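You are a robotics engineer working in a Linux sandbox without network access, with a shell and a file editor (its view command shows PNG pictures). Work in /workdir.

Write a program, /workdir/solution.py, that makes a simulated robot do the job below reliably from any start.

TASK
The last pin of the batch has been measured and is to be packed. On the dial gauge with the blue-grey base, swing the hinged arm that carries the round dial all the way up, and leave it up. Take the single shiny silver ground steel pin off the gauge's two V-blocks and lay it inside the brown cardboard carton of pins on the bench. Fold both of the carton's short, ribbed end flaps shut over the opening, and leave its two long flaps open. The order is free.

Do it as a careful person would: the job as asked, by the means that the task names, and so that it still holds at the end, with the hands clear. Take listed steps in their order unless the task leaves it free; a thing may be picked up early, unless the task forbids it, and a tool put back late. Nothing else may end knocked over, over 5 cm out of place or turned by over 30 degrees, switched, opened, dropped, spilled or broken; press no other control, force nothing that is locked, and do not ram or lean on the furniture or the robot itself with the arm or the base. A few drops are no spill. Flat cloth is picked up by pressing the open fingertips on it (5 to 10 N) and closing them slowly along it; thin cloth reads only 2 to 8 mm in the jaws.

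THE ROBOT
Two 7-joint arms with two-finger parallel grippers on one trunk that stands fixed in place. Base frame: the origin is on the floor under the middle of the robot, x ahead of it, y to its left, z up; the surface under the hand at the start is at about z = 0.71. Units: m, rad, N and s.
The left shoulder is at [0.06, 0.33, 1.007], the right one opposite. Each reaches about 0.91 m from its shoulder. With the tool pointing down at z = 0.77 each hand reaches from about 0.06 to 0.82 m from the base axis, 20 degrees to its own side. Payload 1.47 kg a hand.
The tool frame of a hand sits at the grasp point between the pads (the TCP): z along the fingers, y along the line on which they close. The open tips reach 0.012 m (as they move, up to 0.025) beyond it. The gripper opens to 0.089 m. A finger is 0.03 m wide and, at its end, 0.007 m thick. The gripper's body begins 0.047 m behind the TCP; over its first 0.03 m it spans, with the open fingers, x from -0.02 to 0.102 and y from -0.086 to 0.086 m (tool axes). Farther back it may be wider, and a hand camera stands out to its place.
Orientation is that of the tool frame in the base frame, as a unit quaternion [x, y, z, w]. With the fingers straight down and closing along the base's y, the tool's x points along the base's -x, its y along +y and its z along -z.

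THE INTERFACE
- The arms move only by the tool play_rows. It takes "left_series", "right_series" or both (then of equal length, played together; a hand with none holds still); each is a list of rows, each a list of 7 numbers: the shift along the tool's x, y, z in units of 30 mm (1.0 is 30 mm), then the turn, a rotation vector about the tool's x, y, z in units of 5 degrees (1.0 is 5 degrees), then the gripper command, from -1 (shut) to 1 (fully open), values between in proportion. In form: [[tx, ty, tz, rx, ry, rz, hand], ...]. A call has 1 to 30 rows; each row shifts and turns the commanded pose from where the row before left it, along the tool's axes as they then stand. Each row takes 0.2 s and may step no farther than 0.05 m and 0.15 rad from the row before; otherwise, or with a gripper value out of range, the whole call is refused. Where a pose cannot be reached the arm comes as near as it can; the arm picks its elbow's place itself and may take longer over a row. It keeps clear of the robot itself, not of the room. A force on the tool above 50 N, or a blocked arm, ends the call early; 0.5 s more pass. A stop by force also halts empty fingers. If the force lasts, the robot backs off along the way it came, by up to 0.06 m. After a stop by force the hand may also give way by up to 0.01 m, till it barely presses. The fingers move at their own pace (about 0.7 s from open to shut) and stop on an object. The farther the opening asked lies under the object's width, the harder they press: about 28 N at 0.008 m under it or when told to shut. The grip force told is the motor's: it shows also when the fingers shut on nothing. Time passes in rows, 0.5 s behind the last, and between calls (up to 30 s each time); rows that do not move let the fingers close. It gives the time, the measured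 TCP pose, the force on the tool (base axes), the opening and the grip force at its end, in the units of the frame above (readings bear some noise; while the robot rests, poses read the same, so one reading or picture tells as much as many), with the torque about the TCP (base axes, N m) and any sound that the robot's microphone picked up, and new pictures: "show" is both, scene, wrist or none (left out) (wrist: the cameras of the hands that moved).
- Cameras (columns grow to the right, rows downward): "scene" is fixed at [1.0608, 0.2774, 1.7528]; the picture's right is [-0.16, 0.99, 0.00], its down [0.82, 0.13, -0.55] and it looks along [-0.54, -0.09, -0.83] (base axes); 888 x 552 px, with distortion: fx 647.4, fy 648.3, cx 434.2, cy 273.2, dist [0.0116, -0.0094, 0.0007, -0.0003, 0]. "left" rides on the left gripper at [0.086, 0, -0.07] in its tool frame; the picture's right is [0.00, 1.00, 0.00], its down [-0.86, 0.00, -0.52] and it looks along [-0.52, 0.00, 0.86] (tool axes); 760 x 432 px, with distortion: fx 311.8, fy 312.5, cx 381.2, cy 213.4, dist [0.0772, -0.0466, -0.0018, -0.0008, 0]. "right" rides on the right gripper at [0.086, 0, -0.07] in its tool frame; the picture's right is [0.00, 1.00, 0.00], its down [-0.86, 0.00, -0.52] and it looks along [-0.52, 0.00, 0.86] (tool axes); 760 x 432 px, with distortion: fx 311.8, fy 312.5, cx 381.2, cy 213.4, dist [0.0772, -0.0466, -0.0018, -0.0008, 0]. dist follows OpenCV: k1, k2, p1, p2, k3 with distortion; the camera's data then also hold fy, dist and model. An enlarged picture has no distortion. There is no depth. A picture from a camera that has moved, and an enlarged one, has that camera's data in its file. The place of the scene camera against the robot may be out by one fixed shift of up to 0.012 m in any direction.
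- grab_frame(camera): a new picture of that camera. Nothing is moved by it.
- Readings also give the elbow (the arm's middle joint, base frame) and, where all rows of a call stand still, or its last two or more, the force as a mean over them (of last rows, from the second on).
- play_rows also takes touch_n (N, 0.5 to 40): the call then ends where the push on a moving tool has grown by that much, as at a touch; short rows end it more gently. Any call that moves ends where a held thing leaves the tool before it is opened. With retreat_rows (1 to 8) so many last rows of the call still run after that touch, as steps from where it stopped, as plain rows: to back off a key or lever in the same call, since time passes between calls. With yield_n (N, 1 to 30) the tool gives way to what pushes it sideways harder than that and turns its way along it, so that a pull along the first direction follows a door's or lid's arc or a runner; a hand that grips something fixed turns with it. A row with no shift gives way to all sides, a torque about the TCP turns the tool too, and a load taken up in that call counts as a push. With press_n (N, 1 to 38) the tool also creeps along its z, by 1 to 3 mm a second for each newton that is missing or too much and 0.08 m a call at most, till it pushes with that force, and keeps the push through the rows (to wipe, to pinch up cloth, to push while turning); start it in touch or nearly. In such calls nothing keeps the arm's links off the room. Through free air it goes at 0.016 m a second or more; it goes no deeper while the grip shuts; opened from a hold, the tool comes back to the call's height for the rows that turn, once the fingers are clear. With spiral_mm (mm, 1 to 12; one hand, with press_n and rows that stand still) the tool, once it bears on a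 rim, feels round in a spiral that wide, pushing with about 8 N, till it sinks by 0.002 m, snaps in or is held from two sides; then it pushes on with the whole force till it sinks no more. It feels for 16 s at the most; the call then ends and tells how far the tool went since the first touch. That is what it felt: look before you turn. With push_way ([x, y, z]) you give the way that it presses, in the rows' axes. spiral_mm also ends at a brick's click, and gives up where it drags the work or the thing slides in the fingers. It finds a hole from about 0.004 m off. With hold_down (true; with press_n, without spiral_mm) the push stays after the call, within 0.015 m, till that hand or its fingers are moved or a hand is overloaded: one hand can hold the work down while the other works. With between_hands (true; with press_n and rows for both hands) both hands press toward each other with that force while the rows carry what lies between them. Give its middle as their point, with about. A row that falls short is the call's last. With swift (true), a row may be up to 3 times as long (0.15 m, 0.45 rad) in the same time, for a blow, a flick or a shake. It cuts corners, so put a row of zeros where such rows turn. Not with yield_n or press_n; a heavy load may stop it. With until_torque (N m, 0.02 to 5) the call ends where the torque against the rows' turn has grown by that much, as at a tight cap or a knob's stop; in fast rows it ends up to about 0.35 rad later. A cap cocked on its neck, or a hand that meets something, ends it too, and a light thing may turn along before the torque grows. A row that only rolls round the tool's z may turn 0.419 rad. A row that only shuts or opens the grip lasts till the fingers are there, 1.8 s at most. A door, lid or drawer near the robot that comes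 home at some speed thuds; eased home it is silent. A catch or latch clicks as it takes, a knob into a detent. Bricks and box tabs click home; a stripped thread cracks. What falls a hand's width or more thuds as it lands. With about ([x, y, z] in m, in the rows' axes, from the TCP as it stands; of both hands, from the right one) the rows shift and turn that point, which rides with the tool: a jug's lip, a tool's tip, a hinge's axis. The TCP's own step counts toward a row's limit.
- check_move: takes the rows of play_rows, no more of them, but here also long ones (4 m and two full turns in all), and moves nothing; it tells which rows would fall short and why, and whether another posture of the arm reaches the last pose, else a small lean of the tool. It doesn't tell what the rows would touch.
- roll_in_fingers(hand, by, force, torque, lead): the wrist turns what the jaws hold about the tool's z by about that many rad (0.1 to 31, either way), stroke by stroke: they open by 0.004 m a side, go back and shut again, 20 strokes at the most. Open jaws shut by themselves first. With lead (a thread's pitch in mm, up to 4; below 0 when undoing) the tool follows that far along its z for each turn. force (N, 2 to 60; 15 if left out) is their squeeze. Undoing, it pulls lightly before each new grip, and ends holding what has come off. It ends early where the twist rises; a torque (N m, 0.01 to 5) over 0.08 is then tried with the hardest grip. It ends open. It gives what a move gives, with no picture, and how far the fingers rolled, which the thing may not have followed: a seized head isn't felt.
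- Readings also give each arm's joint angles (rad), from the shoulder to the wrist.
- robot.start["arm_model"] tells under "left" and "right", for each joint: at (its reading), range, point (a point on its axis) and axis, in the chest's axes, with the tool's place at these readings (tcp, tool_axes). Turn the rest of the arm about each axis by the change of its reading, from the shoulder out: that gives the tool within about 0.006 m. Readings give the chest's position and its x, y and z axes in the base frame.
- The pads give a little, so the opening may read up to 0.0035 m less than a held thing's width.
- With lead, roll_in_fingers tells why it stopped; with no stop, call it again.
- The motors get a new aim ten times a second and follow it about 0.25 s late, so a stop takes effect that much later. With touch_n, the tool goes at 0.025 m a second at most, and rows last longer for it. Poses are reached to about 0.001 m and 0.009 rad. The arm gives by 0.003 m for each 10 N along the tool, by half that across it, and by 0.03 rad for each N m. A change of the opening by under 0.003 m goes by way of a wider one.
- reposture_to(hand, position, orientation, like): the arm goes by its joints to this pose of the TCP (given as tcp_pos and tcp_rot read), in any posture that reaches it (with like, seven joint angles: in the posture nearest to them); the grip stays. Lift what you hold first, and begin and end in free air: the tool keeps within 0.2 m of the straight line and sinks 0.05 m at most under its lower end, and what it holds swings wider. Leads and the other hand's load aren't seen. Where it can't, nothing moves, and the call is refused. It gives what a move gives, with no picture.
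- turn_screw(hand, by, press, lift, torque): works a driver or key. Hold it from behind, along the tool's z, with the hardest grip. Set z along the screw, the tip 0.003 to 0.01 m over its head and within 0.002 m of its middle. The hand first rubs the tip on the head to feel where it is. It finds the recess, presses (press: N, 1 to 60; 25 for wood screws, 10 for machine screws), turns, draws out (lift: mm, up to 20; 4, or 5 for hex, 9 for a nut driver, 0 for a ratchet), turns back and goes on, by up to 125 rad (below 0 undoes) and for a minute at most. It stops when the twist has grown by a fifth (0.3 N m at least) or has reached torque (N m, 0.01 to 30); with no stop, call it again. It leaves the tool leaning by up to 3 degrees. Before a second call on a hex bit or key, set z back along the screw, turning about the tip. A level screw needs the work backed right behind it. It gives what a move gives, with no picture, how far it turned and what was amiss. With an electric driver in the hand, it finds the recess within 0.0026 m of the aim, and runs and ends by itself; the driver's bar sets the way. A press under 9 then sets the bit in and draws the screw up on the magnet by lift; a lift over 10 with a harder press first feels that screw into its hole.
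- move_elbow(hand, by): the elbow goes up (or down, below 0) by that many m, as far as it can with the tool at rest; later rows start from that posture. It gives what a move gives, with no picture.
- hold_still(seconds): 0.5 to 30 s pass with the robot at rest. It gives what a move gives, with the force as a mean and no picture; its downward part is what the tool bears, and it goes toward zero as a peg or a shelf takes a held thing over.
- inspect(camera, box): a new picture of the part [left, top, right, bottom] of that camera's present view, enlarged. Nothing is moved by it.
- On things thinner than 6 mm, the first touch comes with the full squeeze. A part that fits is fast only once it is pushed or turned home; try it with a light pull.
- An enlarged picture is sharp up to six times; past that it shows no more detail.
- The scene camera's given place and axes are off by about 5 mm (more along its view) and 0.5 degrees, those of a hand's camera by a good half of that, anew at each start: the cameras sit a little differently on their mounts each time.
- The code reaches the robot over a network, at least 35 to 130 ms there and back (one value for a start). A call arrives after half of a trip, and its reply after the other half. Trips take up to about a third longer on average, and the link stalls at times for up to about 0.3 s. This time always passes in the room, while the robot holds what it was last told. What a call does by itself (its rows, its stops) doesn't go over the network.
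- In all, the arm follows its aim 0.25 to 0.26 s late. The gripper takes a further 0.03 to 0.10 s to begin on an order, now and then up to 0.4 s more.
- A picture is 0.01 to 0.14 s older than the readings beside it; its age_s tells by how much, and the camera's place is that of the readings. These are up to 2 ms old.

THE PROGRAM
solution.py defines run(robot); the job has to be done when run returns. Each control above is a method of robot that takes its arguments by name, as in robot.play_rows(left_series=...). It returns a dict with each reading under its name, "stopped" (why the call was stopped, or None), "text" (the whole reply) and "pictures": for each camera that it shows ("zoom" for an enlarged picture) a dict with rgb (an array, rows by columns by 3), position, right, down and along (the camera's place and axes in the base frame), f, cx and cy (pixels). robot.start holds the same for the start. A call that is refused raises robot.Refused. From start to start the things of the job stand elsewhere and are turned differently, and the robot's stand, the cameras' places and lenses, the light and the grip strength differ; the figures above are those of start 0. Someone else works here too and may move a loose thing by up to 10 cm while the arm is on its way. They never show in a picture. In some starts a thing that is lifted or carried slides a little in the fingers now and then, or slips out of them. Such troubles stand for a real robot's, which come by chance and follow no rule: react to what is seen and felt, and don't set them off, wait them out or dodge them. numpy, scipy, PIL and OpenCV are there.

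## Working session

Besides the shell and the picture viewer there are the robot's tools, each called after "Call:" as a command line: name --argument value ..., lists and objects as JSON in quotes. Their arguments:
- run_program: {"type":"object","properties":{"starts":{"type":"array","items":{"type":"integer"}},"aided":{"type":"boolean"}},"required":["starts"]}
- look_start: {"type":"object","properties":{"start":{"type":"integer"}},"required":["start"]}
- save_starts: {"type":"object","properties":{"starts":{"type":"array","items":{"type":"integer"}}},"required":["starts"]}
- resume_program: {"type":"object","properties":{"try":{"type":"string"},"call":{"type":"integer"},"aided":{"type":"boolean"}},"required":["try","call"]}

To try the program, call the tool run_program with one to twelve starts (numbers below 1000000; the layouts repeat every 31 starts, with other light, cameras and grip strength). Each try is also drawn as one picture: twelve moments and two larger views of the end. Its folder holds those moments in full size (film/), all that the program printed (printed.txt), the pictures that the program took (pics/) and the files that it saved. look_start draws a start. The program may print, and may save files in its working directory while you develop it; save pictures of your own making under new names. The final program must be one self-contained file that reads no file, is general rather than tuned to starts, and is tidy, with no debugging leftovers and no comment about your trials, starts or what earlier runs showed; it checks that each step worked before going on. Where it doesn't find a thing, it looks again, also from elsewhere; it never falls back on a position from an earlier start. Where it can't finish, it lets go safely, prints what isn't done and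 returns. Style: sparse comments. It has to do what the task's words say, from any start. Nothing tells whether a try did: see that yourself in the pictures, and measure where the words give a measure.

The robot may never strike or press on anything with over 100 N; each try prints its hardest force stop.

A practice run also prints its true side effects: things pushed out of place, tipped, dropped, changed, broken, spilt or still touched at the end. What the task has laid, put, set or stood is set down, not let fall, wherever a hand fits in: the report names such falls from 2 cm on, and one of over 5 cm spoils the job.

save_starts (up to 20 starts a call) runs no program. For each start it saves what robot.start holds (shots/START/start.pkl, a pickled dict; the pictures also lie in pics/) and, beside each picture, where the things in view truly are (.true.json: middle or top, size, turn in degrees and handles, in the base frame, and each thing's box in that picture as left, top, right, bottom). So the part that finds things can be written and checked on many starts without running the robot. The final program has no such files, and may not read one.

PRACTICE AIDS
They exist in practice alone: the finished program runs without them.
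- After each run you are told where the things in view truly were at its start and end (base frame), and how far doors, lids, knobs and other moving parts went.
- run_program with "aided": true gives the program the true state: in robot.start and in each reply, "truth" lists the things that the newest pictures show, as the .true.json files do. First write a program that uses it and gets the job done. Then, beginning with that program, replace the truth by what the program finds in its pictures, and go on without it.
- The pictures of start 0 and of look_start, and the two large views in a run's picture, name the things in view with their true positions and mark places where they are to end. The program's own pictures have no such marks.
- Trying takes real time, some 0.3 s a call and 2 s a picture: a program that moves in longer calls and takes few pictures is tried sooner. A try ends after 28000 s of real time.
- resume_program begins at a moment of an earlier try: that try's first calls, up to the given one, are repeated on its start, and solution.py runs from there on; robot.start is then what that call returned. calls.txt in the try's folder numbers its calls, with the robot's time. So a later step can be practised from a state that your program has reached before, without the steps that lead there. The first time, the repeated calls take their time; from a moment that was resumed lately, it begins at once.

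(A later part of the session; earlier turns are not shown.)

Call:
run_program --starts '[176,196,164,157,159,201,212,243,277,329,418,555]'

```text
start 176: the program ran to its end; ended at 264 s after 110 calls; force stops 0; side effects: none; picture: runs/018_start176/film.png
truly, at the start (base frame, m): comparator arm middle [0.818, 0.47, 0.833], turned to -0.0 degrees (shut 0.0, open 100.0); ground steel pin middle [0.766, 0.447, 0.738], turned -100.0 degrees; pin carton top [0.649, -0.167, 0.714], turned -77.0 degrees; pin carton outer short flap middle [0.605, 0.024, 0.826], turned to 170.2 degrees (shut 0.0, open 140.0); pin carton inner short flap middle [0.693, -0.358, 0.819], turned to 178.2 degrees (shut 0.0, open 140.0); pin carton taped flap middle [0.534, -0.194, 0.852], turned to 136.2 degrees (shut 0.0, open 140.0); degreaser spray bottle trigger middle [0.6, 0.821, 0.89], turned to -0.0 degrees (shut 0.0, open 20.0)
truly, at the end (base frame, m): comparator arm middle [0.68, 0.47, 0.867], turned to 100.0 degrees (shut 0.0, open 100.0); ground steel pin middle [0.653, -0.116, 0.742], turned -77.0 degrees; pin carton outer short flap middle [0.628, -0.077, 0.818], turned to -0.0 degrees (shut 0.0, open 140.0); pin carton inner short flap middle [0.67, -0.257, 0.818], turned to -0.0 degrees (shut 0.0, open 140.0); degreaser spray bottle trigger middle [0.6, 0.821, 0.89], turned to -0.0 degrees (shut 0.0, open 20.0)
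truly, parts that move: comparator arm turns from 0 (shut) to 100 (open) degrees: -0 at the start, -0 to 100 on the way, 100 at the end; pin carton outer short flap turns from 0 (shut) to 140 (open) degrees: 170.2 at the start, -0 to 170.3 on the way, -0 at the end; pin carton inner short flap turns from 0 (shut) to 140 (open) degrees: 178.2 at the start, -0 to 178.6 on the way, -0 at the end; pin carton taped flap turns from 0 (shut) to 140 (open) degrees: 136.2 at the start, 136.2 to 137 on the way, 137 at the end; degreaser spray bottle trigger turns from 0 (shut) to 20 (open) degrees: -0 at the start, -0 to -0 on the way, -0 at the end; pin carton plain flap turns from 0 (shut) to 140 (open) degrees: 99 at the start, 99 to 99.2 on the way, 99.2 at the end; driving dog screw turns from 0 (shut) to 450 (open) degrees: 0 at the start, 0 to 0 on the way, 0 at the end; comparator plunger slides from 0 (shut) to 5 (open) mm: -0 at the start, -0 to -0 on the way, -0 at the end
Done: arm up, pin packed, short flaps shut.

start 196: the program ran to its end; ended at 308 s after 135 calls; force stops 0; side effects: none; picture: runs/018_start196/film.png
truly, at the start (base frame, m): comparator arm middle [0.668, 0.47, 0.833], turned to -0.0 degrees (shut 0.0, open 100.0); ground steel pin middle [0.622, 0.442, 0.738], turned -107.0 degrees; pin carton top [0.494, -0.115, 0.714], turned 174.0 degrees; pin carton outer short flap middle [0.689, -0.136, 0.827], turned to 170.2 degrees (shut 0.0, open 140.0); pin carton inner short flap middle [0.299, -0.094, 0.819], turned to 178.2 degrees (shut 0.0, open 140.0); pin carton plain flap middle [0.484, -0.207, 0.866], turned to 99.0 degrees (shut 0.0, open 140.0); degreaser spray bottle trigger middle [0.45, 0.821,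 0.89], turned to -0.0 degrees (shut 0.0, open 20.0); pin carton taped flap middle [0.507, 0.002, 0.852], turned to 136.2 degrees (shut 0.0, open 140.0); degreaser spray bottle middle [0.46, 0.85, 0.822], turned 70.0 degrees; oil tin middle [0.47, 0.72, 0.745], turned -90.0 degrees; pin carton middle [0.494, -0.115, 0.765], turned 174.0 degrees; unground steel pin middle [0.377, -0.099, 0.72], turned -92.0 degrees; unground steel pin middle [0.365, -0.097, 0.72], turned -92.0 degrees; unground steel pin middle [0.39, -0.098, 0.72], turned -92.0 degrees; unground steel pin middle [0.402, -0.098, 0.72], turned -92.0 degrees; unground steel pin middle [0.414, -0.102, 0.72], turned -92.0 degrees
truly, at the end (base frame, m): comparator arm middle [0.53, 0.47, 0.867], turned to 100.0 degrees (shut 0.0, open 100.0); ground steel pin middle [0.493, -0.116, 0.742], turned -7.0 degrees; pin carton outer short flap middle [0.586, -0.125, 0.818], turned to -0.0 degrees (shut 0.0, open 140.0); pin carton inner short flap middle [0.402, -0.105, 0.818], turned to -0.0 degrees (shut 0.0, open 140.0); degreaser spray bottle trigger middle [0.45, 0.821, 0.89], turned to -0.0 degrees (shut 0.0, open 20.0); comparator needle middle [0.524, 0.462, 0.878], turned to -135.0 degrees (shut -140.0, open 140.0); comparator plunger middle [0.589, 0.47, 0.879], slid to -0.0 (shut 0.0, open 0.005); oil tin middle [0.47, 0.72, 0.745], turned -90.0 degrees; degreaser spray bottle middle [0.46, 0.85, 0.822], turned 70.0 degrees
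truly, parts that move: comparator arm turns from 0 (shut) to 100 (open) degrees: -0 at the start, -0 to 100 on the way, 100 at the end; pin carton outer short flap turns from 0 (shut) to 140 (open) degrees: 170.2 at the start, -0 to 170.3 on the way, -0 at the end; pin carton inner short flap turns from 0 (shut) to 140 (open) degrees: 178.2 at the start, -0 to 178.6 on the way, -0 at the end; pin carton plain flap turns from 0 (shut) to 140 (open) degrees: 99 at the start, 99 to 99.2 on the way, 99.2 at the end; degreaser spray bottle trigger turns from 0 (shut) to 20 (open) degrees: -0 at the start, -0 to -0 on the way, -0 at the end; pin carton taped flap turns from 0 (shut) to 140 (open) degrees: 136.2 at the start, 136.2 to 137 on the way, 137 at the end; driving dog screw turns from 0 (shut) to 450 (open) degrees: 0 at the start, 0 to 0 on the way, 0 at the end; comparator plunger slides from 0 (shut) to 5 (open) mm: -0 at the start, -0 to -0 on the way, -0 at the end
Trouble: something is in the way under the flap.
Done: arm up, pin packed, short flaps shut.

start 164: the program ran to its end; ended at 273 s after 109 calls; force stops 0; side effects: none; picture: runs/018_start164/film.png
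truly, at the start (base frame, m): comparator arm middle [0.718, 0.07, 0.833], turned to -0.0 degrees (shut 0.0, open 100.0); ground steel pin middle [0.649, 0.037, 0.738], turned 54.0 degrees; pin carton top [0.549, -0.495, 0.714], turned 179.0 degrees; pin carton outer short flap middle [0.745, -0.498, 0.827], turned to 170.2 degrees (shut 0.0, open 140.0); pin carton inner short flap middle [0.353, -0.492, 0.819], turned to 178.2 degrees (shut 0.0, open 140.0); pin carton plain flap middle [0.548, -0.587, 0.866], turned to 99.0 degrees (shut 0.0, open 140.0); pin carton taped flap middle [0.551, -0.377, 0.852], turned to 136.2 degrees (shut 0.0, open 140.0); pin carton middle [0.549, -0.495, 0.765], turned 179.0 degrees; unground steel pin middle [0.419, -0.489, 0.72], turned -87.0 degrees; unground steel pin middle [0.431, -0.49, 0.72], turned -87.0 degrees; unground steel pin middle [0.444, -0.488, 0.72], turned -87.0 degrees; unground steel pin middle [0.456, -0.487, 0.72], turned -87.0 degrees; unground steel pin middle [0.468, -0.489, 0.72], turned -87.0 degrees; unground steel pin middle [0.481, -0.49, 0.72], turned -87.0 degrees; unground steel pin middle [0.493, -0.488, 0.72], turned -87.0 degrees; unground steel pin middle [0.536, -0.489, 0.73], turned -87.0 degrees
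truly, at the end (base frame, m): comparator arm middle [0.58, 0.07, 0.867], turned to 100.0 degrees (shut 0.0, open 100.0); ground steel pin middle [0.548, -0.494, 0.742], turned 179.0 degrees; pin carton outer short flap middle [0.642, -0.496, 0.818], turned to -0.0 degrees (shut 0.0, open 140.0); pin carton inner short flap middle [0.457, -0.494, 0.818], turned to -0.0 degrees (shut 0.0, open 140.0); degreaser spray bottle trigger middle [0.5, 0.421, 0.89], turned to -0.0 degrees (shut 0.0, open 20.0); pin carton plain flap middle [0.548, -0.588, 0.866], turned to 99.2 degrees (shut 0.0, open 140.0); degreaser spray bottle middle [0.51, 0.45, 0.822], turned 70.0 degrees; pin carton taped flap middle [0.551, -0.377, 0.852], turned to 136.9 degrees (shut 0.0, open 140.0); unground steel pin middle [0.444, -0.488, 0.72], turned -87.0 degrees; oil can middle [0.54, 0.62, 0.803], turned -70.0 degrees; unground steel pin middle [0.456, -0.487, 0.72], turned -87.0 degrees
truly, parts that move: comparator arm turns from 0 (shut) to 100 (open) degrees: -0 at the start, -0 to 100 on the way, 100 at the end; pin carton outer short flap turns from 0 (shut) to 140 (open) degrees: 170.2 at the start, -0 to 170.3 on the way, -0 at the end; pin carton inner short flap turns from 0 (shut) to 140 (open) degrees: 178.2 at the start, -0 to 178.6 on the way, -0 at the end; pin carton plain flap turns from 0 (shut) to 140 (open) degrees: 99 at the start, 99 to 99.2 on the way, 99.2 at the end; pin carton taped flap turns from 0 (shut) to 140 (open) degrees: 136.2 at the start, 136.2 to 136.9 on the way, 136.9 at the end; degreaser spray bottle trigger turns from 0 (shut) to 20 (open) degrees: -0 at the start, -0 to -0 on the way, -0 at the end; comparator needle turns from -140 (shut) to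 140 (open) degrees: -135 at the start, -135.1 to -135 on the way, -135 at the end; driving dog screw turns from 0 (shut) to 450 (open) degrees: 0 at the start, 0 to 0 on the way, 0 at the end
Done: arm up, pin packed, short flaps shut.

start 157: the program ran to its end; ended at 239 s after 101 calls; force stops 0; side effects: none; picture: runs/018_start157/film.png
truly, at the start (base frame, m): comparator arm middle [0.668, 0.37, 0.833], turned to -0.0 degrees (shut 0.0, open 100.0); ground steel pin middle [0.613, 0.365, 0.802], turned -88.0 degrees; pin carton top [0.551, -0.222, 0.714], turned -88.0 degrees; pin carton outer short flap middle [0.542, -0.027, 0.827], turned to 170.0 degrees (shut 0.0, open 140.0); pin carton inner short flap middle [0.559, -0.418, 0.819], turned to 178.0 degrees (shut 0.0, open 140.0); degreaser spray bottle trigger middle [0.45, 0.721, 0.89], turned to -0.0 degrees (shut 0.0, open 20.0); pin carton taped flap middle [0.434, -0.227, 0.853], turned to 136.0 degrees (shut 0.0, open 140.0); degreaser spray bottle middle [0.46, 0.75, 0.822], turned 70.0 degrees; oil tin middle [0.47, 0.62, 0.745], turned -90.0 degrees; pin carton plain flap middle [0.643, -0.218, 0.866], turned to 99.0 degrees (shut 0.0, open 140.0); paint brush middle [0.59, 0.68, 0.718], turned 88.0 degrees; pin carton middle [0.551, -0.222, 0.765], turned -88.0 degrees; oil can middle [0.49, 0.92, 0.803], turned -70.0 degrees; unground steel pin middle [0.541, -0.148, 0.73], turned 6.0 degrees; unground steel pin middle [0.542, -0.161, 0.73], turned 6.0 degrees; unground steel pin middle [0.54, -0.123, 0.73], turned 6.0 degrees
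truly, at the end (base frame, m): comparator arm middle [0.53, 0.37, 0.867], turned to 100.0 degrees (shut 0.0, open 100.0); ground steel pin middle [0.562, -0.242, 0.741], turned 93.0 degrees; pin carton outer short flap middle [0.547, -0.13, 0.818], turned to -0.0 degrees (shut 0.0, open 140.0); pin carton inner short flap middle [0.555, -0.315, 0.818], turned to -0.0 degrees (shut 0.0, open 140.0); degreaser spray bottle trigger middle [0.45, 0.721, 0.89], turned to -0.0 degrees (shut 0.0, open 20.0); degreaser spray bottle middle [0.46, 0.75, 0.822], turned 70.0 degrees; comparator needle middle [0.524, 0.362, 0.878], turned to -135.0 degrees (shut -140.0, open 140.0); oil tin middle [0.47, 0.62, 0.745], turned -90.0 degrees
truly, parts that move: comparator arm turns from 0 (shut) to 100 (open) degrees: -0 at the start, -0 to 100 on the way, 100 at the end; pin carton outer short flap turns from 0 (shut) to 140 (open) degrees: 170 at the start, -0 to 170.1 on the way, -0 at the end; pin carton inner short flap turns from 0 (shut) to 140 (open) degrees: 178 at the start, -0 to 178.5 on the way, -0 at the end; degreaser spray bottle trigger turns from 0 (shut) to 20 (open) degrees: -0 at the start, -0 to -0 on the way, -0 at the end; pin carton taped flap turns from 0 (shut) to 140 (open) degrees: 136 at the start, 136 to 136.9 on the way, 136.9 at the end; pin carton plain flap turns from 0 (shut) to 140 (open) degrees: 99 at the start, 99 to 99.2 on the way, 99.2 at the end; driving dog screw turns from 0 (shut) to 450 (open) degrees: 0 at the start, 0 to 0 on the way, 0 at the end; comparator needle turns from -140 (shut) to 140 (open) degrees: -135 at the start, -135 to -135 on the way, -135 at the end
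Done: arm up, pin packed, short flaps shut.

start 159: the program ran to its end; ended at 269 s after 108 calls; force stops 0; side effects: none; picture: runs/018_start159/film.png
truly, at the start (base frame, m): comparator arm middle [0.768, 0.42, 0.833], turned to -0.0 degrees (shut 0.0, open 100.0); ground steel pin middle [0.726, 0.438, 0.738], turned -114.0 degrees; pin carton top [0.586, -0.153, 0.714], turned 95.0 degrees; pin carton outer short flap middle [0.602, -0.348, 0.826], turned to 170.2 degrees (shut 0.0, open 140.0); pin carton inner short flap middle [0.57, 0.043, 0.819], turned to 178.2 degrees (shut 0.0, open 140.0); pin carton plain flap middle [0.494, -0.161, 0.866], turned to 99.0 degrees (shut 0.0, open 140.0); degreaser spray bottle trigger middle [0.55, 0.771, 0.89], turned to -0.0 degrees (shut 0.0, open 20.0); pin carton middle [0.586, -0.153, 0.765], turned 95.0 degrees; pin carton taped flap middle [0.703, -0.143, 0.852], turned to 136.2 degrees (shut 0.0, open 140.0); unground steel pin middle [0.59, -0.14, 0.73], turned -171.0 degrees; unground steel pin middle [0.584, -0.072, 0.72], turned -171.0 degrees; unground steel pin middle [0.585, -0.085, 0.72], turned -171.0 degrees; unground steel pin middle [0.579, -0.035, 0.72], turned -171.0 degrees; unground steel pin middle [0.583, -0.048, 0.72], turned -171.0 degrees; unground steel pin middle [0.585, -0.06, 0.72], turned -171.0 degrees; unground steel pin middle [0.591, -0.153, 0.73], turned -171.0 degrees
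truly, at the end (base frame, m): comparator arm middle [0.63, 0.42, 0.867], turned to 100.0 degrees (shut 0.0, open 100.0); ground steel pin middle [0.584, -0.112, 0.739], turned 95.0 degrees; pin carton outer short flap middle [0.594, -0.245, 0.818], turned to -0.0 degrees (shut 0.0, open 140.0); pin carton inner short flap middle [0.578, -0.061, 0.818], turned to -0.0 degrees (shut 0.0, open 140.0); degreaser spray bottle trigger middle [0.55, 0.771, 0.89], turned to -0.0 degrees (shut 0.0, open 20.0)
truly, parts that move: comparator arm turns from 0 (shut) to 100 (open) degrees: -0 at the start, -0 to 100 on the way, 100 at the end; pin carton outer short flap turns from 0 (shut) to 140 (open) degrees: 170.2 at the start, -0 to 170.3 on the way, -0 at the end; pin carton inner short flap turns from 0 (shut) to 140 (open) degrees: 178.2 at the start, -0 to 178.6 on the way, -0 at the end; pin carton plain flap turns from 0 (shut) to 140 (open) degrees: 99 at the start, 99 to 99.2 on the way, 99.2 at the end; degreaser spray bottle trigger turns from 0 (shut) to 20 (open) degrees: -0 at the start, -0 to -0 on the way, -0 at the end; pin carton taped flap turns from 0 (shut) to 140 (open) degrees: 136.2 at the start, 136.2 to 136.9 on the way, 136.9 at the end; driving dog screw turns from 0 (shut) to 450 (open) degrees: 0 at the start, 0 to 0 on the way, 0 at the end; comparator plunger slides from 0 (shut) to 5 (open) mm: -0 at the start, -0 to -0 on the way, -0 at the end
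Done: arm up, pin packed, short flaps shut.

start 201: the program ran to its end; ended at 242 s after 101 calls; force stops 0; side effects: none; picture: runs/018_start201/film.png
truly, at the start (base frame, m): comparator arm middle [0.668, 0.42, 0.833], turned to -0.0 degrees (shut 0.0, open 100.0); ground steel pin middle [0.705, 0.42, 0.738], turned -90.0 degrees; pin carton top [0.509, -0.06, 0.714], turned -80.0 degrees; pin carton outer short flap middle [0.473, 0.132, 0.826], turned to 170.2 degrees (shut 0.0, open 140.0); pin carton inner short flap middle [0.545, -0.253, 0.819], turned to 178.2 degrees (shut 0.0, open 140.0); pin carton taped flap middle [0.393, -0.081, 0.852], turned to 136.2 degrees (shut 0.0, open 140.0); degreaser spray bottle trigger middle [0.45, 0.771, 0.89], turned to -0.0 degrees (shut 0.0, open 20.0); pin carton plain flap middle [0.6, -0.043, 0.866], turned to 99.0 degrees (shut 0.0, open 140.0); pin carton middle [0.509, -0.06, 0.765], turned -80.0 degrees; unground steel pin middle [0.5, -0.049, 0.73], turned 14.0 degrees; unground steel pin middle [0.504, -0.061, 0.73], turned 15.0 degrees; unground steel pin middle [0.506, -0.073, 0.73], turned 15.0 degrees; unground steel pin middle [0.499, -0.037, 0.73], turned 15.0 degrees; unground steel pin middle [0.497, -0.024, 0.73], turned 14.0 degrees; unground steel pin middle [0.497, -0.012, 0.73], turned 14.0 degrees; unground steel pin middle [0.491, 0.0, 0.73], turned 14.0 degrees
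truly, at the end (base frame, m): comparator arm middle [0.53, 0.42, 0.867], turned to 100.0 degrees (shut 0.0, open 100.0); ground steel pin middle [0.511, -0.058, 0.742], turned 101.0 degrees; pin carton outer short flap middle [0.492, 0.031, 0.818], turned to -0.0 degrees (shut 0.0, open 140.0); pin carton inner short flap middle [0.526, -0.151, 0.818], turned to -0.0 degrees (shut 0.0, open 140.0); degreaser spray bottle trigger middle [0.45, 0.771, 0.89], turned to -0.0 degrees (shut 0.0, open 20.0); comparator needle middle [0.524, 0.412, 0.878], turned to -135.0 degrees (shut -140.0, open 140.0); degreaser spray bottle middle [0.46, 0.8, 0.822], turned 70.0 degrees; comparator plunger middle [0.589, 0.42, 0.879], slid to -0.0 (shut 0.0, open 0.005); oil tin middle [0.47, 0.67, 0.745], turned -90.0 degrees
truly, parts that move: comparator arm turns from 0 (shut) to 100 (open) degrees: -0 at the start, -0 to 100 on the way, 100 at the end; pin carton outer short flap turns from 0 (shut) to 140 (open) degrees: 170.2 at the start, -0 to 170.3 on the way, -0 at the end; pin carton inner short flap turns from 0 (shut) to 140 (open) degrees: 178.2 at the start, -0 to 178.6 on the way, -0 at the end; pin carton taped flap turns from 0 (shut) to 140 (open) degrees: 136.2 at the start, 136.2 to 136.9 on the way, 136.9 at the end; degreaser spray bottle trigger turns from 0 (shut) to 20 (open) degrees: -0 at the start, -0 to -0 on the way, -0 at the end; pin carton plain flap turns from 0 (shut) to 140 (open) degrees: 99 at the start, 99 to 99.2 on the way, 99.2 at the end; comparator plunger slides from 0 (shut) to 5 (open) mm: -0 at the start, -0 to -0 on the way, -0 at the end; driving dog screw turns from 0 (shut) to 450 (open) degrees: 0 at the start, 0 to 0 on the way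, 0 at the end
Done: arm up, pin packed, short flaps shut.

start 212: the program ran to its end; ended at 242 s after 101 calls; force stops 0; side effects: none; picture: runs/018_start212/film.png
truly, at the start (base frame, m): comparator arm middle [0.618, 0.42, 0.833], turned to -0.0 degrees (shut 0.0, open 100.0); ground steel pin middle [0.655, 0.42, 0.738], turned -90.0 degrees; pin carton top [0.467, -0.045, 0.714], turned -96.0 degrees; pin carton outer short flap middle [0.486, 0.15, 0.826], turned to 170.2 degrees (shut 0.0, open 140.0); pin carton inner short flap middle [0.448, -0.241, 0.819], turned to 178.2 degrees (shut 0.0, open 140.0); pin carton taped flap middle [0.35, -0.034, 0.852], turned to 136.2 degrees (shut 0.0, open 140.0); pin carton plain flap middle [0.559, -0.054, 0.866], turned to 99.0 degrees (shut 0.0, open 140.0); degreaser spray bottle trigger middle [0.4, 0.771, 0.89], turned to -0.0 degrees (shut 0.0, open 20.0); pin carton middle [0.467, -0.045, 0.765], turned -96.0 degrees; unground steel pin middle [0.46, -0.057, 0.73], turned -2.0 degrees; unground steel pin middle [0.462, -0.045, 0.73], turned -2.0 degrees; unground steel pin middle [0.461, -0.032, 0.73], turned -2.0 degrees; unground steel pin middle [0.464, -0.02, 0.73], turned -2.0 degrees; unground steel pin middle [0.465, -0.008, 0.73], turned -2.0 degrees; unground steel pin middle [0.469, 0.005, 0.73], turned -2.0 degrees; unground steel pin middle [0.459, -0.075, 0.72], turned -2.0 degrees
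truly, at the end (base frame, m): comparator arm middle [0.48, 0.42, 0.867], turned to 100.0 degrees (shut 0.0, open 100.0); pin carton outer short flap middle [0.476, 0.047, 0.818], turned to -0.0 degrees (shut 0.0, open 140.0); pin carton inner short flap middle [0.458, -0.137, 0.818], turned to -0.0 degrees (shut 0.0, open 140.0); degreaser spray bottle trigger middle [0.4, 0.771, 0.89], turned to -0.0 degrees (shut 0.0, open 20.0); comparator needle middle [0.474, 0.412, 0.878], turned to -135.0 degrees (shut -140.0, open 140.0); comparator plunger middle [0.539, 0.42, 0.879], slid to -0.0 (shut 0.0, open 0.005); degreaser spray bottle middle [0.41, 0.8, 0.822], turned 70.0 degrees; oil tin middle [0.42, 0.67, 0.745], turned -90.0 degrees
truly, parts that move: comparator arm turns from 0 (shut) to 100 (open) degrees: -0 at the start, -0 to 100 on the way, 100 at the end; pin carton outer short flap turns from 0 (shut) to 140 (open) degrees: 170.2 at the start, -0 to 170.3 on the way, -0 at the end; pin carton inner short flap turns from 0 (shut) to 140 (open) degrees: 178.2 at the start, -0 to 178.6 on the way, -0 at the end; pin carton taped flap turns from 0 (shut) to 140 (open) degrees: 136.2 at the start, 136.2 to 137 on the way, 137 at the end; pin carton plain flap turns from 0 (shut) to 140 (open) degrees: 99 at the start, 99 to 99.2 on the way, 99.2 at the end; degreaser spray bottle trigger turns from 0 (shut) to 20 (open) degrees: -0 at the start, -0 to -0 on the way, -0 at the end; driving dog screw turns from 0 (shut) to 450 (open) degrees: 0 at the start, 0 to 0 on the way, 0 at the end; comparator plunger slides from 0 (shut) to 5 (open) mm: -0 at the start, -0 to -0 on the way, -0 at the end
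Done: arm up, pin packed, short flaps shut.

start 243: the program ran to its end; ended at 247 s after 101 calls; force stops 0; side effects: none; picture: runs/018_start243/film.png
truly, at the start (base frame, m): comparator arm middle [0.618, 0.42, 0.833], turned to -0.0 degrees (shut 0.0, open 100.0); ground steel pin middle [0.655, 0.42, 0.738], turned -90.0 degrees; pin carton top [0.467, -0.045, 0.714], turned -96.0 degrees; pin carton outer short flap middle [0.486, 0.15, 0.826], turned to 170.2 degrees (shut 0.0, open 140.0); pin carton inner short flap middle [0.448, -0.241, 0.819], turned to 178.2 degrees (shut 0.0, open 140.0); pin carton taped flap middle [0.35, -0.034, 0.852], turned to 136.2 degrees (shut 0.0, open 140.0); pin carton plain flap middle [0.559, -0.054, 0.866], turned to 99.0 degrees (shut 0.0, open 140.0); pin carton middle [0.467, -0.045, 0.765], turned -96.0 degrees; unground steel pin middle [0.46, -0.057, 0.73], turned -2.0 degrees; unground steel pin middle [0.462, -0.045, 0.73], turned -2.0 degrees; unground steel pin middle [0.461, -0.032, 0.73], turned -2.0 degrees; unground steel pin middle [0.464, -0.02, 0.73], turned -2.0 degrees; unground steel pin middle [0.456, -0.1, 0.72], turned -2.0 degrees; unground steel pin middle [0.456, -0.113, 0.72], turned -2.0 degrees; unground steel pin middle [0.46, -0.088, 0.72], turned -2.0 degrees; unground steel pin middle [0.459, -0.075, 0.72], turned -2.0 degrees
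truly, at the end (base frame, m): comparator arm middle [0.48, 0.42, 0.867], turned to 100.0 degrees (shut 0.0, open 100.0); ground steel pin middle [0.466, -0.046, 0.742], turned 85.0 degrees; pin carton top [0.467, -0.045, 0.714], turned -96.0 degrees; pin carton outer short flap middle [0.476, 0.047, 0.818], turned to -0.0 degrees (shut 0.0, open 140.0); pin carton inner short flap middle [0.458, -0.137, 0.818], turned to -0.0 degrees (shut 0.0, open 140.0); comparator needle middle [0.474, 0.412, 0.878], turned to -135.0 degrees (shut -140.0, open 140.0); comparator plunger middle [0.539, 0.42, 0.879], slid to -0.0 (shut 0.0, open 0.005); degreaser spray bottle middle [0.41, 0.8, 0.822], turned 70.0 degrees; oil tin middle [0.42, 0.67, 0.745], turned -90.0 degrees
truly, parts that move: comparator arm turns from 0 (shut) to 100 (open) degrees: -0 at the start, -0 to 100 on the way, 100 at the end; pin carton outer short flap turns from 0 (shut) to 140 (open) degrees: 170.2 at the start, -0 to 170.3 on the way, -0 at the end; pin carton inner short flap turns from 0 (shut) to 140 (open) degrees: 178.2 at the start, -0 to 178.6 on the way, -0 at the end; pin carton taped flap turns from 0 (shut) to 140 (open) degrees: 136.2 at the start, 136.2 to 136.9 on the way, 136.9 at the end; pin carton plain flap turns from 0 (shut) to 140 (open) degrees: 99 at the start, 99 to 99.2 on the way, 99.2 at the end; degreaser spray bottle trigger turns from 0 (shut) to 20 (open) degrees: -0 at the start, -0 to -0 on the way, -0 at the end; comparator needle turns from -140 (shut) to 140 (open) degrees: -135 at the start, -135.1 to -135 on the way, -135 at the end; driving dog screw turns from 0 (shut) to 450 (open) degrees: 0 at the start, 0 to 0 on the way, 0 at the end
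Done: arm up, pin packed, short flaps shut.

start 277: the program ran to its end; ended at 245 s after 101 calls; force stops 0; side effects: none; picture: runs/018_start277/film.png
truly, at the start (base frame, m): comparator arm middle [0.668, 0.37, 0.833], turned to -0.0 degrees (shut 0.0, open 100.0); ground steel pin middle [0.705, 0.37, 0.738], turned -90.0 degrees; pin carton top [0.5, -0.134, 0.714], turned 76.0 degrees; pin carton outer short flap middle [0.454, -0.324, 0.826], turned to 170.2 degrees (shut 0.0, open 140.0); pin carton inner short flap middle [0.547, 0.057, 0.819], turned to 178.2 degrees (shut 0.0, open 140.0); pin carton plain flap middle [0.41, -0.112, 0.866], turned to 99.0 degrees (shut 0.0, open 140.0); degreaser spray bottle trigger middle [0.45, 0.721, 0.89], turned to -0.0 degrees (shut 0.0, open 20.0); pin carton taped flap middle [0.614, -0.162, 0.852], turned to 136.2 degrees (shut 0.0, open 140.0); pin carton middle [0.5, -0.134, 0.765], turned 76.0 degrees; unground steel pin middle [0.505, -0.135, 0.73], turned 170.0 degrees; unground steel pin middle [0.508, -0.123, 0.73], turned 170.0 degrees; unground steel pin middle [0.504, -0.148, 0.73], turned 170.0 degrees; unground steel pin middle [0.5, -0.159, 0.73], turned 170.0 degrees; unground steel pin middle [0.496, -0.171, 0.73], turned 170.0 degrees; unground steel pin middle [0.491, -0.183, 0.73], turned 170.0 degrees; unground steel pin middle [0.492, -0.196, 0.73], turned 170.0 degrees
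truly, at the end (base frame, m): comparator arm middle [0.53, 0.37, 0.867], turned to 100.0 degrees (shut 0.0, open 100.0); ground steel pin middle [0.499, -0.132, 0.742], turned 76.0 degrees; pin carton top [0.5, -0.134, 0.714], turned 76.0 degrees; pin carton outer short flap middle [0.478, -0.224, 0.818], turned to -0.0 degrees (shut 0.0, open 140.0); pin carton inner short flap middle [0.522, -0.044, 0.818], turned to -0.0 degrees (shut 0.0, open 140.0); degreaser spray bottle trigger middle [0.45, 0.721, 0.89], turned to -0.0 degrees (shut 0.0, open 20.0); degreaser spray bottle middle [0.46, 0.75, 0.822], turned 70.0 degrees; comparator needle middle [0.524, 0.362, 0.878], turned to -135.0 degrees (shut -140.0, open 140.0); oil tin middle [0.47, 0.62, 0.745], turned -90.0 degrees; comparator plunger middle [0.589, 0.37, 0.879], slid to -0.0 (shut 0.0, open 0.005)
truly, parts that move: comparator arm turns from 0 (shut) to 100 (open) degrees: -0 at the start, -0 to 100 on the way, 100 at the end; pin carton outer short flap turns from 0 (shut) to 140 (open) degrees: 170.2 at the start, -0 to 170.3 on the way, -0 at the end; pin carton inner short flap turns from 0 (shut) to 140 (open) degrees: 178.2 at the start, -0 to 178.6 on the way, -0 at the end; pin carton plain flap turns from 0 (shut) to 140 (open) degrees: 99 at the start, 99 to 99.2 on the way, 99.2 at the end; degreaser spray bottle trigger turns from 0 (shut) to 20 (open) degrees: -0 at the start, -0 to -0 on the way, -0 at the end; pin carton taped flap turns from 0 (shut) to 140 (open) degrees: 136.2 at the start, 136.2 to 136.9 on the way, 136.9 at the end; driving dog screw turns from 0 (shut) to 450 (open) degrees: 0 at the start, 0 to 0 on the way, 0 at the end; comparator plunger slides from 0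 (shut) to 5 (open) mm: -0 at the start, -0 to -0 on the way, -0 at the end
Done: arm up, pin packed, short flaps shut.

start 329: the program ran to its end; ended at 237 s after 101 calls; force stops 0; side effects: none; picture: runs/018_start329/film.png
truly, at the start (base frame, m): comparator arm middle [0.618, 0.42, 0.833], turned to -0.0 degrees (shut 0.0, open 100.0); ground steel pin middle [0.655, 0.42, 0.738], turned -90.0 degrees; pin carton top [0.47, -0.219, 0.714], turned -72.0 degrees; pin carton outer short flap middle [0.408, -0.033, 0.826], turned to 170.2 degrees (shut 0.0, open 140.0); pin carton inner short flap middle [0.532, -0.406, 0.819], turned to 178.2 degrees (shut 0.0, open 140.0); pin carton taped flap middle [0.358, -0.256, 0.852], turned to 136.2 degrees (shut 0.0, open 140.0); pin carton plain flap middle [0.558, -0.19, 0.866], turned to 99.0 degrees (shut 0.0, open 140.0); unground steel pin middle [0.424, -0.103, 0.73], turned 22.0 degrees; unground steel pin middle [0.429, -0.115, 0.73], turned 22.0 degrees; unground steel pin middle [0.432, -0.127, 0.73], turned 22.0 degrees; unground steel pin middle [0.439, -0.138, 0.73], turned 22.0 degrees; unground steel pin middle [0.44, -0.151, 0.73], turned 22.0 degrees; unground steel pin middle [0.444, -0.163, 0.73], turned 22.0 degrees; unground steel pin middle [0.451, -0.173, 0.73], turned 22.0 degrees; pin carton middle [0.47, -0.219, 0.765], turned -72.0 degrees; unground steel pin middle [0.453, -0.185, 0.73], turned 22.0 degrees
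truly, at the end (base frame, m): comparator arm middle [0.48, 0.42, 0.867], turned to 100.0 degrees (shut 0.0, open 100.0); ground steel pin middle [0.469, -0.218, 0.742], turned 108.0 degrees; pin carton outer short flap middle [0.441, -0.131, 0.818], turned to -0.0 degrees (shut 0.0, open 140.0); pin carton inner short flap middle [0.499, -0.307, 0.818], turned to -0.0 degrees (shut 0.0, open 140.0); degreaser spray bottle trigger middle [0.4, 0.771, 0.89], turned to -0.0 degrees (shut 0.0, open 20.0); comparator needle middle [0.474, 0.412, 0.878], turned to -135.0 degrees (shut -140.0, open 140.0); comparator plunger middle [0.539, 0.42, 0.879], slid to -0.0 (shut 0.0, open 0.005); degreaser spray bottle middle [0.41, 0.8, 0.822], turned 70.0 degrees; oil tin middle [0.42, 0.67, 0.745], turned -90.0 degrees; pin carton taped flap middle [0.358, -0.256, 0.852], turned to 136.9 degrees (shut 0.0, open 140.0)
truly, parts that move: comparator arm turns from 0 (shut) to 100 (open) degrees: -0 at the start, -0 to 100 on the way, 100 at the end; pin carton outer short flap turns from 0 (shut) to 140 (open) degrees: 170.2 at the start, -0 to 170.3 on the way, -0 at the end; pin carton inner short flap turns from 0 (shut) to 140 (open) degrees: 178.2 at the start, -0 to 178.6 on the way, -0 at the end; pin carton taped flap turns from 0 (shut) to 140 (open) degrees: 136.2 at the start, 136.2 to 136.9 on the way, 136.9 at the end; pin carton plain flap turns from 0 (shut) to 140 (open) degrees: 99 at the start, 99 to 99.2 on the way, 99.2 at the end; degreaser spray bottle trigger turns from 0 (shut) to 20 (open) degrees: -0 at the start, -0 to -0 on the way, -0 at the end; driving dog screw turns from 0 (shut) to 450 (open) degrees: 0 at the start, 0 to 0 on the way, 0 at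 the end; comparator plunger slides from 0 (shut) to 5 (open) mm: -0 at the start, -0 to -0 on the way, -0 at the end
Done: arm up, pin packed, short flaps shut.

start 418: the program ran to its end; ended at 251 s after 101 calls; force stops 0; side effects: none; picture: runs/018_start418/film.png
truly, at the start (base frame, m): comparator arm middle [0.668, 0.42, 0.833], turned to -0.0 degrees (shut 0.0, open 100.0); ground steel pin middle [0.705, 0.42, 0.738], turned -90.0 degrees; pin carton top [0.509, -0.06, 0.714], turned -80.0 degrees; pin carton outer short flap middle [0.473, 0.132, 0.826], turned to 170.2 degrees (shut 0.0, open 140.0); pin carton inner short flap middle [0.545, -0.253, 0.819], turned to 178.2 degrees (shut 0.0, open 140.0); pin carton taped flap middle [0.393, -0.082, 0.852], turned to 136.2 degrees (shut 0.0, open 140.0); comparator needle middle [0.68, 0.412, 0.837], turned to -135.0 degrees (shut -140.0, open 140.0); pin carton plain flap middle [0.6, -0.043, 0.866], turned to 99.0 degrees (shut 0.0, open 140.0); pin carton middle [0.509, -0.06, 0.765], turned -80.0 degrees; unground steel pin middle [0.506, -0.074, 0.73], turned 14.0 degrees; unground steel pin middle [0.504, -0.061, 0.73], turned 14.0 degrees; unground steel pin middle [0.5, -0.049, 0.73], turned 14.0 degrees; unground steel pin middle [0.499, -0.037, 0.73], turned 14.0 degrees; unground steel pin middle [0.497, -0.024, 0.73], turned 14.0 degrees; unground steel pin middle [0.497, -0.012, 0.73], turned 14.0 degrees; unground steel pin middle [0.491, 0.0, 0.73], turned 14.0 degrees
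truly, at the end (base frame, m): comparator arm middle [0.53, 0.42, 0.867], turned to 100.0 degrees (shut 0.0, open 100.0); ground steel pin middle [0.509, -0.053, 0.742], turned 101.0 degrees; pin carton outer short flap middle [0.492, 0.031, 0.818], turned to -0.0 degrees (shut 0.0, open 140.0); pin carton inner short flap middle [0.526, -0.151, 0.818], turned to -0.0 degrees (shut 0.0, open 140.0); degreaser spray bottle trigger middle [0.45, 0.771, 0.89], turned to -0.0 degrees (shut 0.0, open 20.0); comparator needle middle [0.524, 0.412, 0.878], turned to -135.0 degrees (shut -140.0, open 140.0); degreaser spray bottle middle [0.46, 0.8, 0.822], turned 70.0 degrees; comparator plunger middle [0.589, 0.42, 0.879], slid to -0.0 (shut 0.0, open 0.005); oil tin middle [0.47, 0.67, 0.745], turned -90.0 degrees
truly, parts that move: comparator arm turns from 0 (shut) to 100 (open) degrees: -0 at the start, -0 to 100 on the way, 100 at the end; pin carton outer short flap turns from 0 (shut) to 140 (open) degrees: 170.2 at the start, -0 to 170.3 on the way, -0 at the end; pin carton inner short flap turns from 0 (shut) to 140 (open) degrees: 178.2 at the start, -0 to 178.6 on the way, -0 at the end; pin carton taped flap turns from 0 (shut) to 140 (open) degrees: 136.2 at the start, 136.2 to 137 on the way, 137 at the end; comparator needle turns from -140 (shut) to 140 (open) degrees: -135 at the start, -135.1 to -135 on the way, -135 at the end; pin carton plain flap turns from 0 (shut) to 140 (open) degrees: 99 at the start, 99 to 99.2 on the way, 99.2 at the end; degreaser spray bottle trigger turns from 0 (shut) to 20 (open) degrees: -0 at the start, -0 to -0 on the way, -0 at the end; comparator plunger slides from 0 (shut) to 5 (open) mm: -0 at the start, -0 to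 -0 on the way, -0 at the end
Done: arm up, pin packed, short flaps shut.

start 555: the program ran to its end; ended at 239 s after 101 calls; force stops 0; side effects: none; picture: runs/018_start555/film.png
truly, at the start (base frame, m): comparator arm middle [0.668, 0.42, 0.833], turned to -0.0 degrees (shut 0.0, open 100.0); ground steel pin middle [0.705, 0.42, 0.738], turned -90.0 degrees; pin carton top [0.499, -0.201, 0.714], turned -75.0 degrees; pin carton outer short flap middle [0.449, -0.012, 0.826], turned to 170.2 degrees (shut 0.0, open 140.0); pin carton inner short flap middle [0.549, -0.391, 0.819], turned to 178.2 degrees (shut 0.0, open 140.0); degreaser spray bottle trigger middle [0.45, 0.771, 0.89], turned to -0.0 degrees (shut 0.0, open 20.0); pin carton taped flap middle [0.385, -0.231, 0.852], turned to 136.2 degrees (shut 0.0, open 140.0); pin carton plain flap middle [0.588, -0.177, 0.866], turned to 99.0 degrees (shut 0.0, open 140.0); degreaser spray bottle middle [0.46, 0.8, 0.822], turned 70.0 degrees; oil tin middle [0.47, 0.67, 0.745], turned -90.0 degrees; unground steel pin middle [0.46, -0.083, 0.73], turned 19.0 degrees; unground steel pin middle [0.465, -0.095, 0.73], turned 19.0 degrees; unground steel pin middle [0.467, -0.107, 0.73], turned 19.0 degrees; unground steel pin middle [0.473, -0.118, 0.73], turned 19.0 degrees; unground steel pin middle [0.474, -0.131, 0.73], turned 19.0 degrees; unground steel pin middle [0.477, -0.143, 0.73], turned 19.0 degrees
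truly, at the end (base frame, m): comparator arm middle [0.53, 0.42, 0.867], turned to 100.0 degrees (shut 0.0, open 100.0); ground steel pin middle [0.499, -0.203, 0.742], turned 105.0 degrees; pin carton outer short flap middle [0.475, -0.112, 0.818], turned to -0.0 degrees (shut 0.0, open 140.0); pin carton inner short flap middle [0.523, -0.29, 0.818], turned to -0.0 degrees (shut 0.0, open 140.0); degreaser spray bottle trigger middle [0.45, 0.771, 0.89], turned to -0.0 degrees (shut 0.0, open 20.0); comparator needle middle [0.524, 0.412, 0.878], turned to -135.0 degrees (shut -140.0, open 140.0); degreaser spray bottle middle [0.46, 0.8, 0.822], turned 70.0 degrees; comparator plunger middle [0.589, 0.42, 0.879], slid to -0.0 (shut 0.0, open 0.005); oil tin middle [0.47, 0.67, 0.745], turned -90.0 degrees
truly, parts that move: comparator arm turns from 0 (shut) to 100 (open) degrees: -0 at the start, -0 to 100 on the way, 100 at the end; pin carton outer short flap turns from 0 (shut) to 140 (open) degrees: 170.2 at the start, -0 to 170.3 on the way, -0 at the end; pin carton inner short flap turns from 0 (shut) to 140 (open) degrees: 178.2 at the start, -0 to 178.6 on the way, -0 at the end; degreaser spray bottle trigger turns from 0 (shut) to 20 (open) degrees: -0 at the start, -0 to -0 on the way, -0 at the end; pin carton taped flap turns from 0 (shut) to 140 (open) degrees: 136.2 at the start, 136.2 to 137 on the way, 137 at the end; pin carton plain flap turns from 0 (shut) to 140 (open) degrees: 99 at the start, 99 to 99.2 on the way, 99.2 at the end; driving dog screw turns from 0 (shut) to 450 (open) degrees: 0 at the start, 0 to 0 on the way, 0 at the end; comparator plunger slides from 0 (shut) to 5 (open) mm: -0 at the start, -0 to -0 on the way, -0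 at the end
Done: arm up, pin packed, short flaps shut.
```

View /workdir/runs/018_start212/film.png

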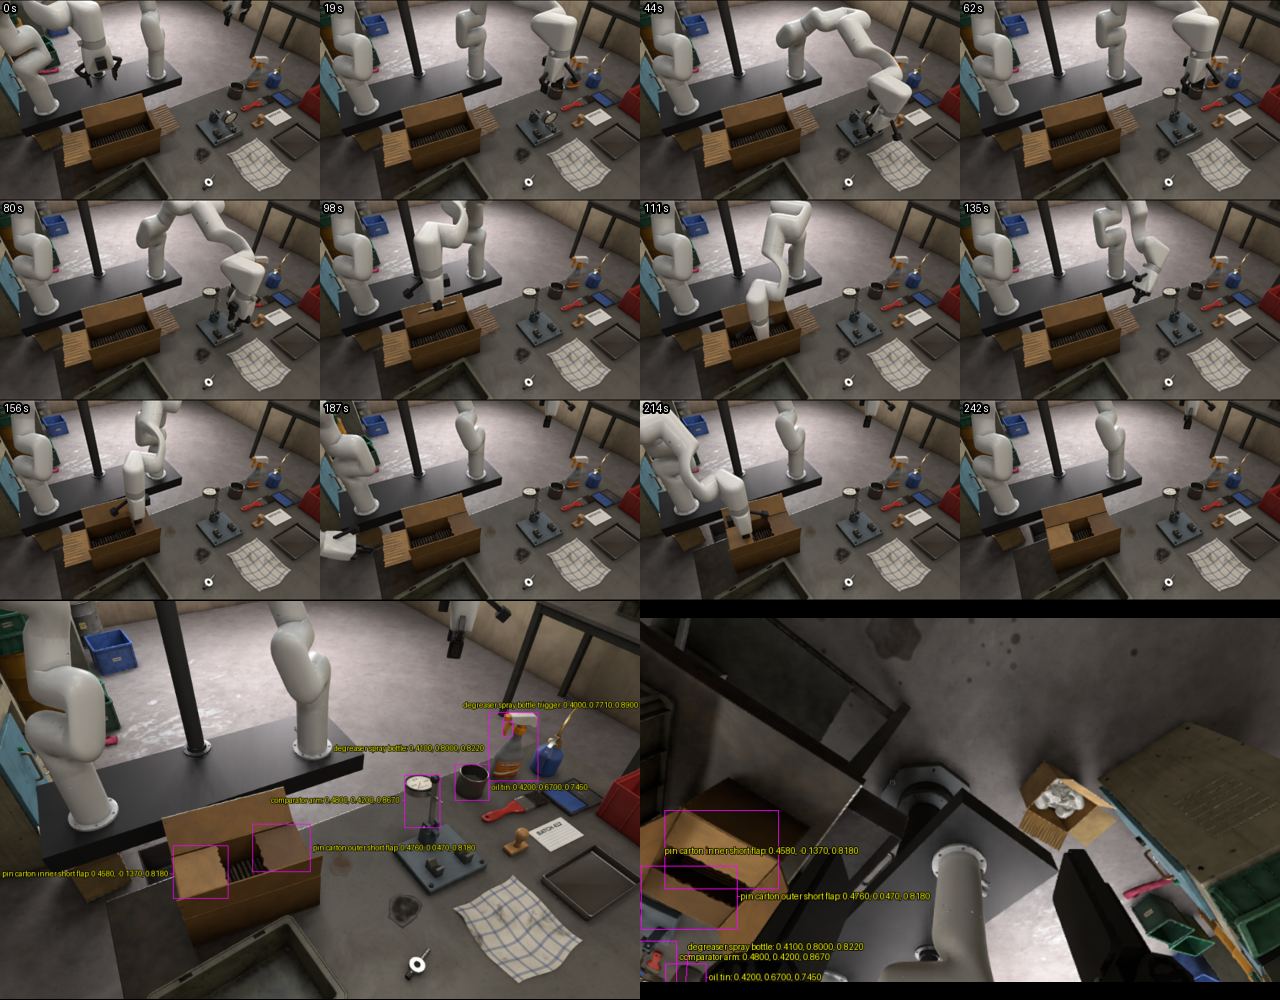

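```bash
cd /workdir && ls runs/018_start212 runs/018_start212/pics runs/018_start212/film; cat dev/tcrate.py; cat dev/mont.py; sed -n 1,200p runs/018_start164/calls.txt | cut -c1-160 | tail -55
```

```text
runs/018_start212:
calls.txt
film
film.png
pics
printed.txt
solution.py

runs/018_start212/film:
00_0s.png
01_19s.png
02_44s.png
03_62s.png
04_80s.png
05_98s.png
06_111s.png
07_135s.png
08_156s.png
09_187s.png
10_214s.png
11_242s.png

runs/018_start212/pics:
000_left.json
000_left.png
000_right.json
000_right.png
000_scene.json
000_scene.png
004_right.json
004_right.png
006_right.json
006_right.png
010_left.json
010_left.png
013_left.json
013_left.png
015_left.json
015_left.png
032_left.json
032_left.png
035_left.json
035_left.png
037_left.json
037_left.png
043_left.json
043_left.png
052_left.json
052_left.png
055_left.json
055_left.png
067_right.json
067_right.png
069_right.json
069_right.png
074_left.json
074_left.png
091_right.json
091_right.png
093_right.json
093_right.png
097_right.json
097_right.png
113_right.json
113_right.png
115_right.json
115_right.png
120_left.json
120_left.png
122_left.json
122_left.png
124_left.json
124_left.png
from data import *
ims=[]
for s in range(31):
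    g,c,pin=truth(s); d=start(s); hands=[Hand(None,h,d) for h in('left','right')]
    v=start_views(s)[0]
    grid=level_grid([0.15,-0.55],[1.0,0.45],0.805,0.0028)
    im=np.stack([v.sample(np.float32(v.rgb[...,k]),grid) for k in (2,1,0)],-1); im=np.ascontiguousarray((255*(im/255)**.7).astype(np.uint8))
    f=lambda p:(int((p[0]-.15)/.0028),int((p[1]+.55)/.0028))
    for i in (0,1):
        F=plan_fold(hands,c,i,np.vstack([g.cloud(100),trunk_cloud()]),[])
        P=[p+tip_reach(0)*R[:,2] for p,R in F.approach[-2:]]
        cv2.line(im,f(P[0]),f(P[1]),(0,0,255) if i==0 else (255,0,0),2); c.angles[i]=0
    cv2.putText(im,str(s),(4,18),0,.7,(0,255,255),2); ims.append(im)
mont(ims[:16],6,304,out='/workdir/pics/m.png'); mont(ims[16:],5,304,out='/workdir/pics/m2.png')
import cv2,numpy as np,sys
def mont(files,cols=2,w=760,out='/workdir/pics/m.png',labels=True):
    ims=[]
    for f in files:
        im=cv2.imread(f) if isinstance(f,str) else f
        im=cv2.resize(im,(w,int(im.shape[0]*w/im.shape[1])),interpolation=cv2.INTER_AREA if im.shape[1]>w else cv2.INTER_CUBIC)
        if labels and isinstance(f,str): cv2.putText(im,'/'.join(f.split('/')[-3:]).replace('/pics','').replace('/film','')[-32:],(4,14),0,0.45,(0,255,255),1)
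        ims.append(im)
    H=max(i.shape[0] for i in ims)
    ims=[np.vstack([i,np.zeros((H-i.shape[0],w,3),np.uint8)]) for i in ims]
    while len(ims)%cols: ims.append(ims[0]*0)
    cv2.imwrite(out,np.vstack([np.hstack(ims[i:i+cols]) for i in range(0,len(ims),cols)]))
if __name__=='__main__':
    mont(sys.argv[3:],int(sys.argv[1]),int(sys.argv[2]))
55 132.6 s play_rows
56 134.2 s play_rows
57 139.2 s reposture_to
58 139.3 s grab_frame
59 141.8 s reposture_to
60 141.9 s grab_frame
61 144.5 s reposture_to
62 144.6 s grab_frame
63 148.9 s reposture_to
64 151.1 s play_rows
65 153.9 s reposture_to
66 154.0 s grab_frame
67 160.7 s play_rows
68 161.8 s play_rows
69 167.8 s play_rows
70 174.5 s play_rows
71 181.1 s play_rows
72 182.3 s play_rows
73 184.1 s play_rows
74 189.1 s play_rows
75 190.3 s play_rows
76 192.3 s play_rows
77 193.7 s play_rows
78 196.2 s reposture_to
79 196.3 s grab_frame
80 198.2 s reposture_to
81 198.3 s grab_frame
82 201.6 s play_rows
83 205.9 s reposture_to
84 206.0 s grab_frame
85 212.7 s play_rows
86 215.3 s play_rows
87 221.3 s play_rows
88 228.0 s play_rows
89 234.6 s play_rows
90 236.6 s play_rows
91 238.4 s play_rows
92 243.3 s play_rows
93 244.5 s play_rows
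94 246.5 s play_rows
95 247.9 s play_rows
96 250.7 s reposture_to
97 250.8 s grab_frame
98 252.7 s reposture_to
99 252.8 s grab_frame
100 256.6 s reposture_to
101 259.9 s reposture_to
102 260.0 s grab_frame
103 262.6 s reposture_to
104 262.7 s grab_frame
105 266.0 s reposture_to
106 266.1 s grab_frame
107 268.8 s hold_still
108 270.2 s hold_still
109 272.9 s reposture_to
```

```bash
cd /workdir && python dev/mont.py 2 760 runs/018_start212/pics/004_right.png runs/018_start212/pics/067_right.png runs/018_start212/pics/113_right.png runs/018_start212/pics/115_right.png && cp pics/m.png pics/final_212.png && python dev/mont.py 2 760 runs/018_start164/film/00_*.png runs/018_start164/film/11_*.png runs/018_start196/film/00_*.png runs/018_start196/film/11_*.png && cp pics/m.png pics/final_crate.png
```

```text
(no output)
```

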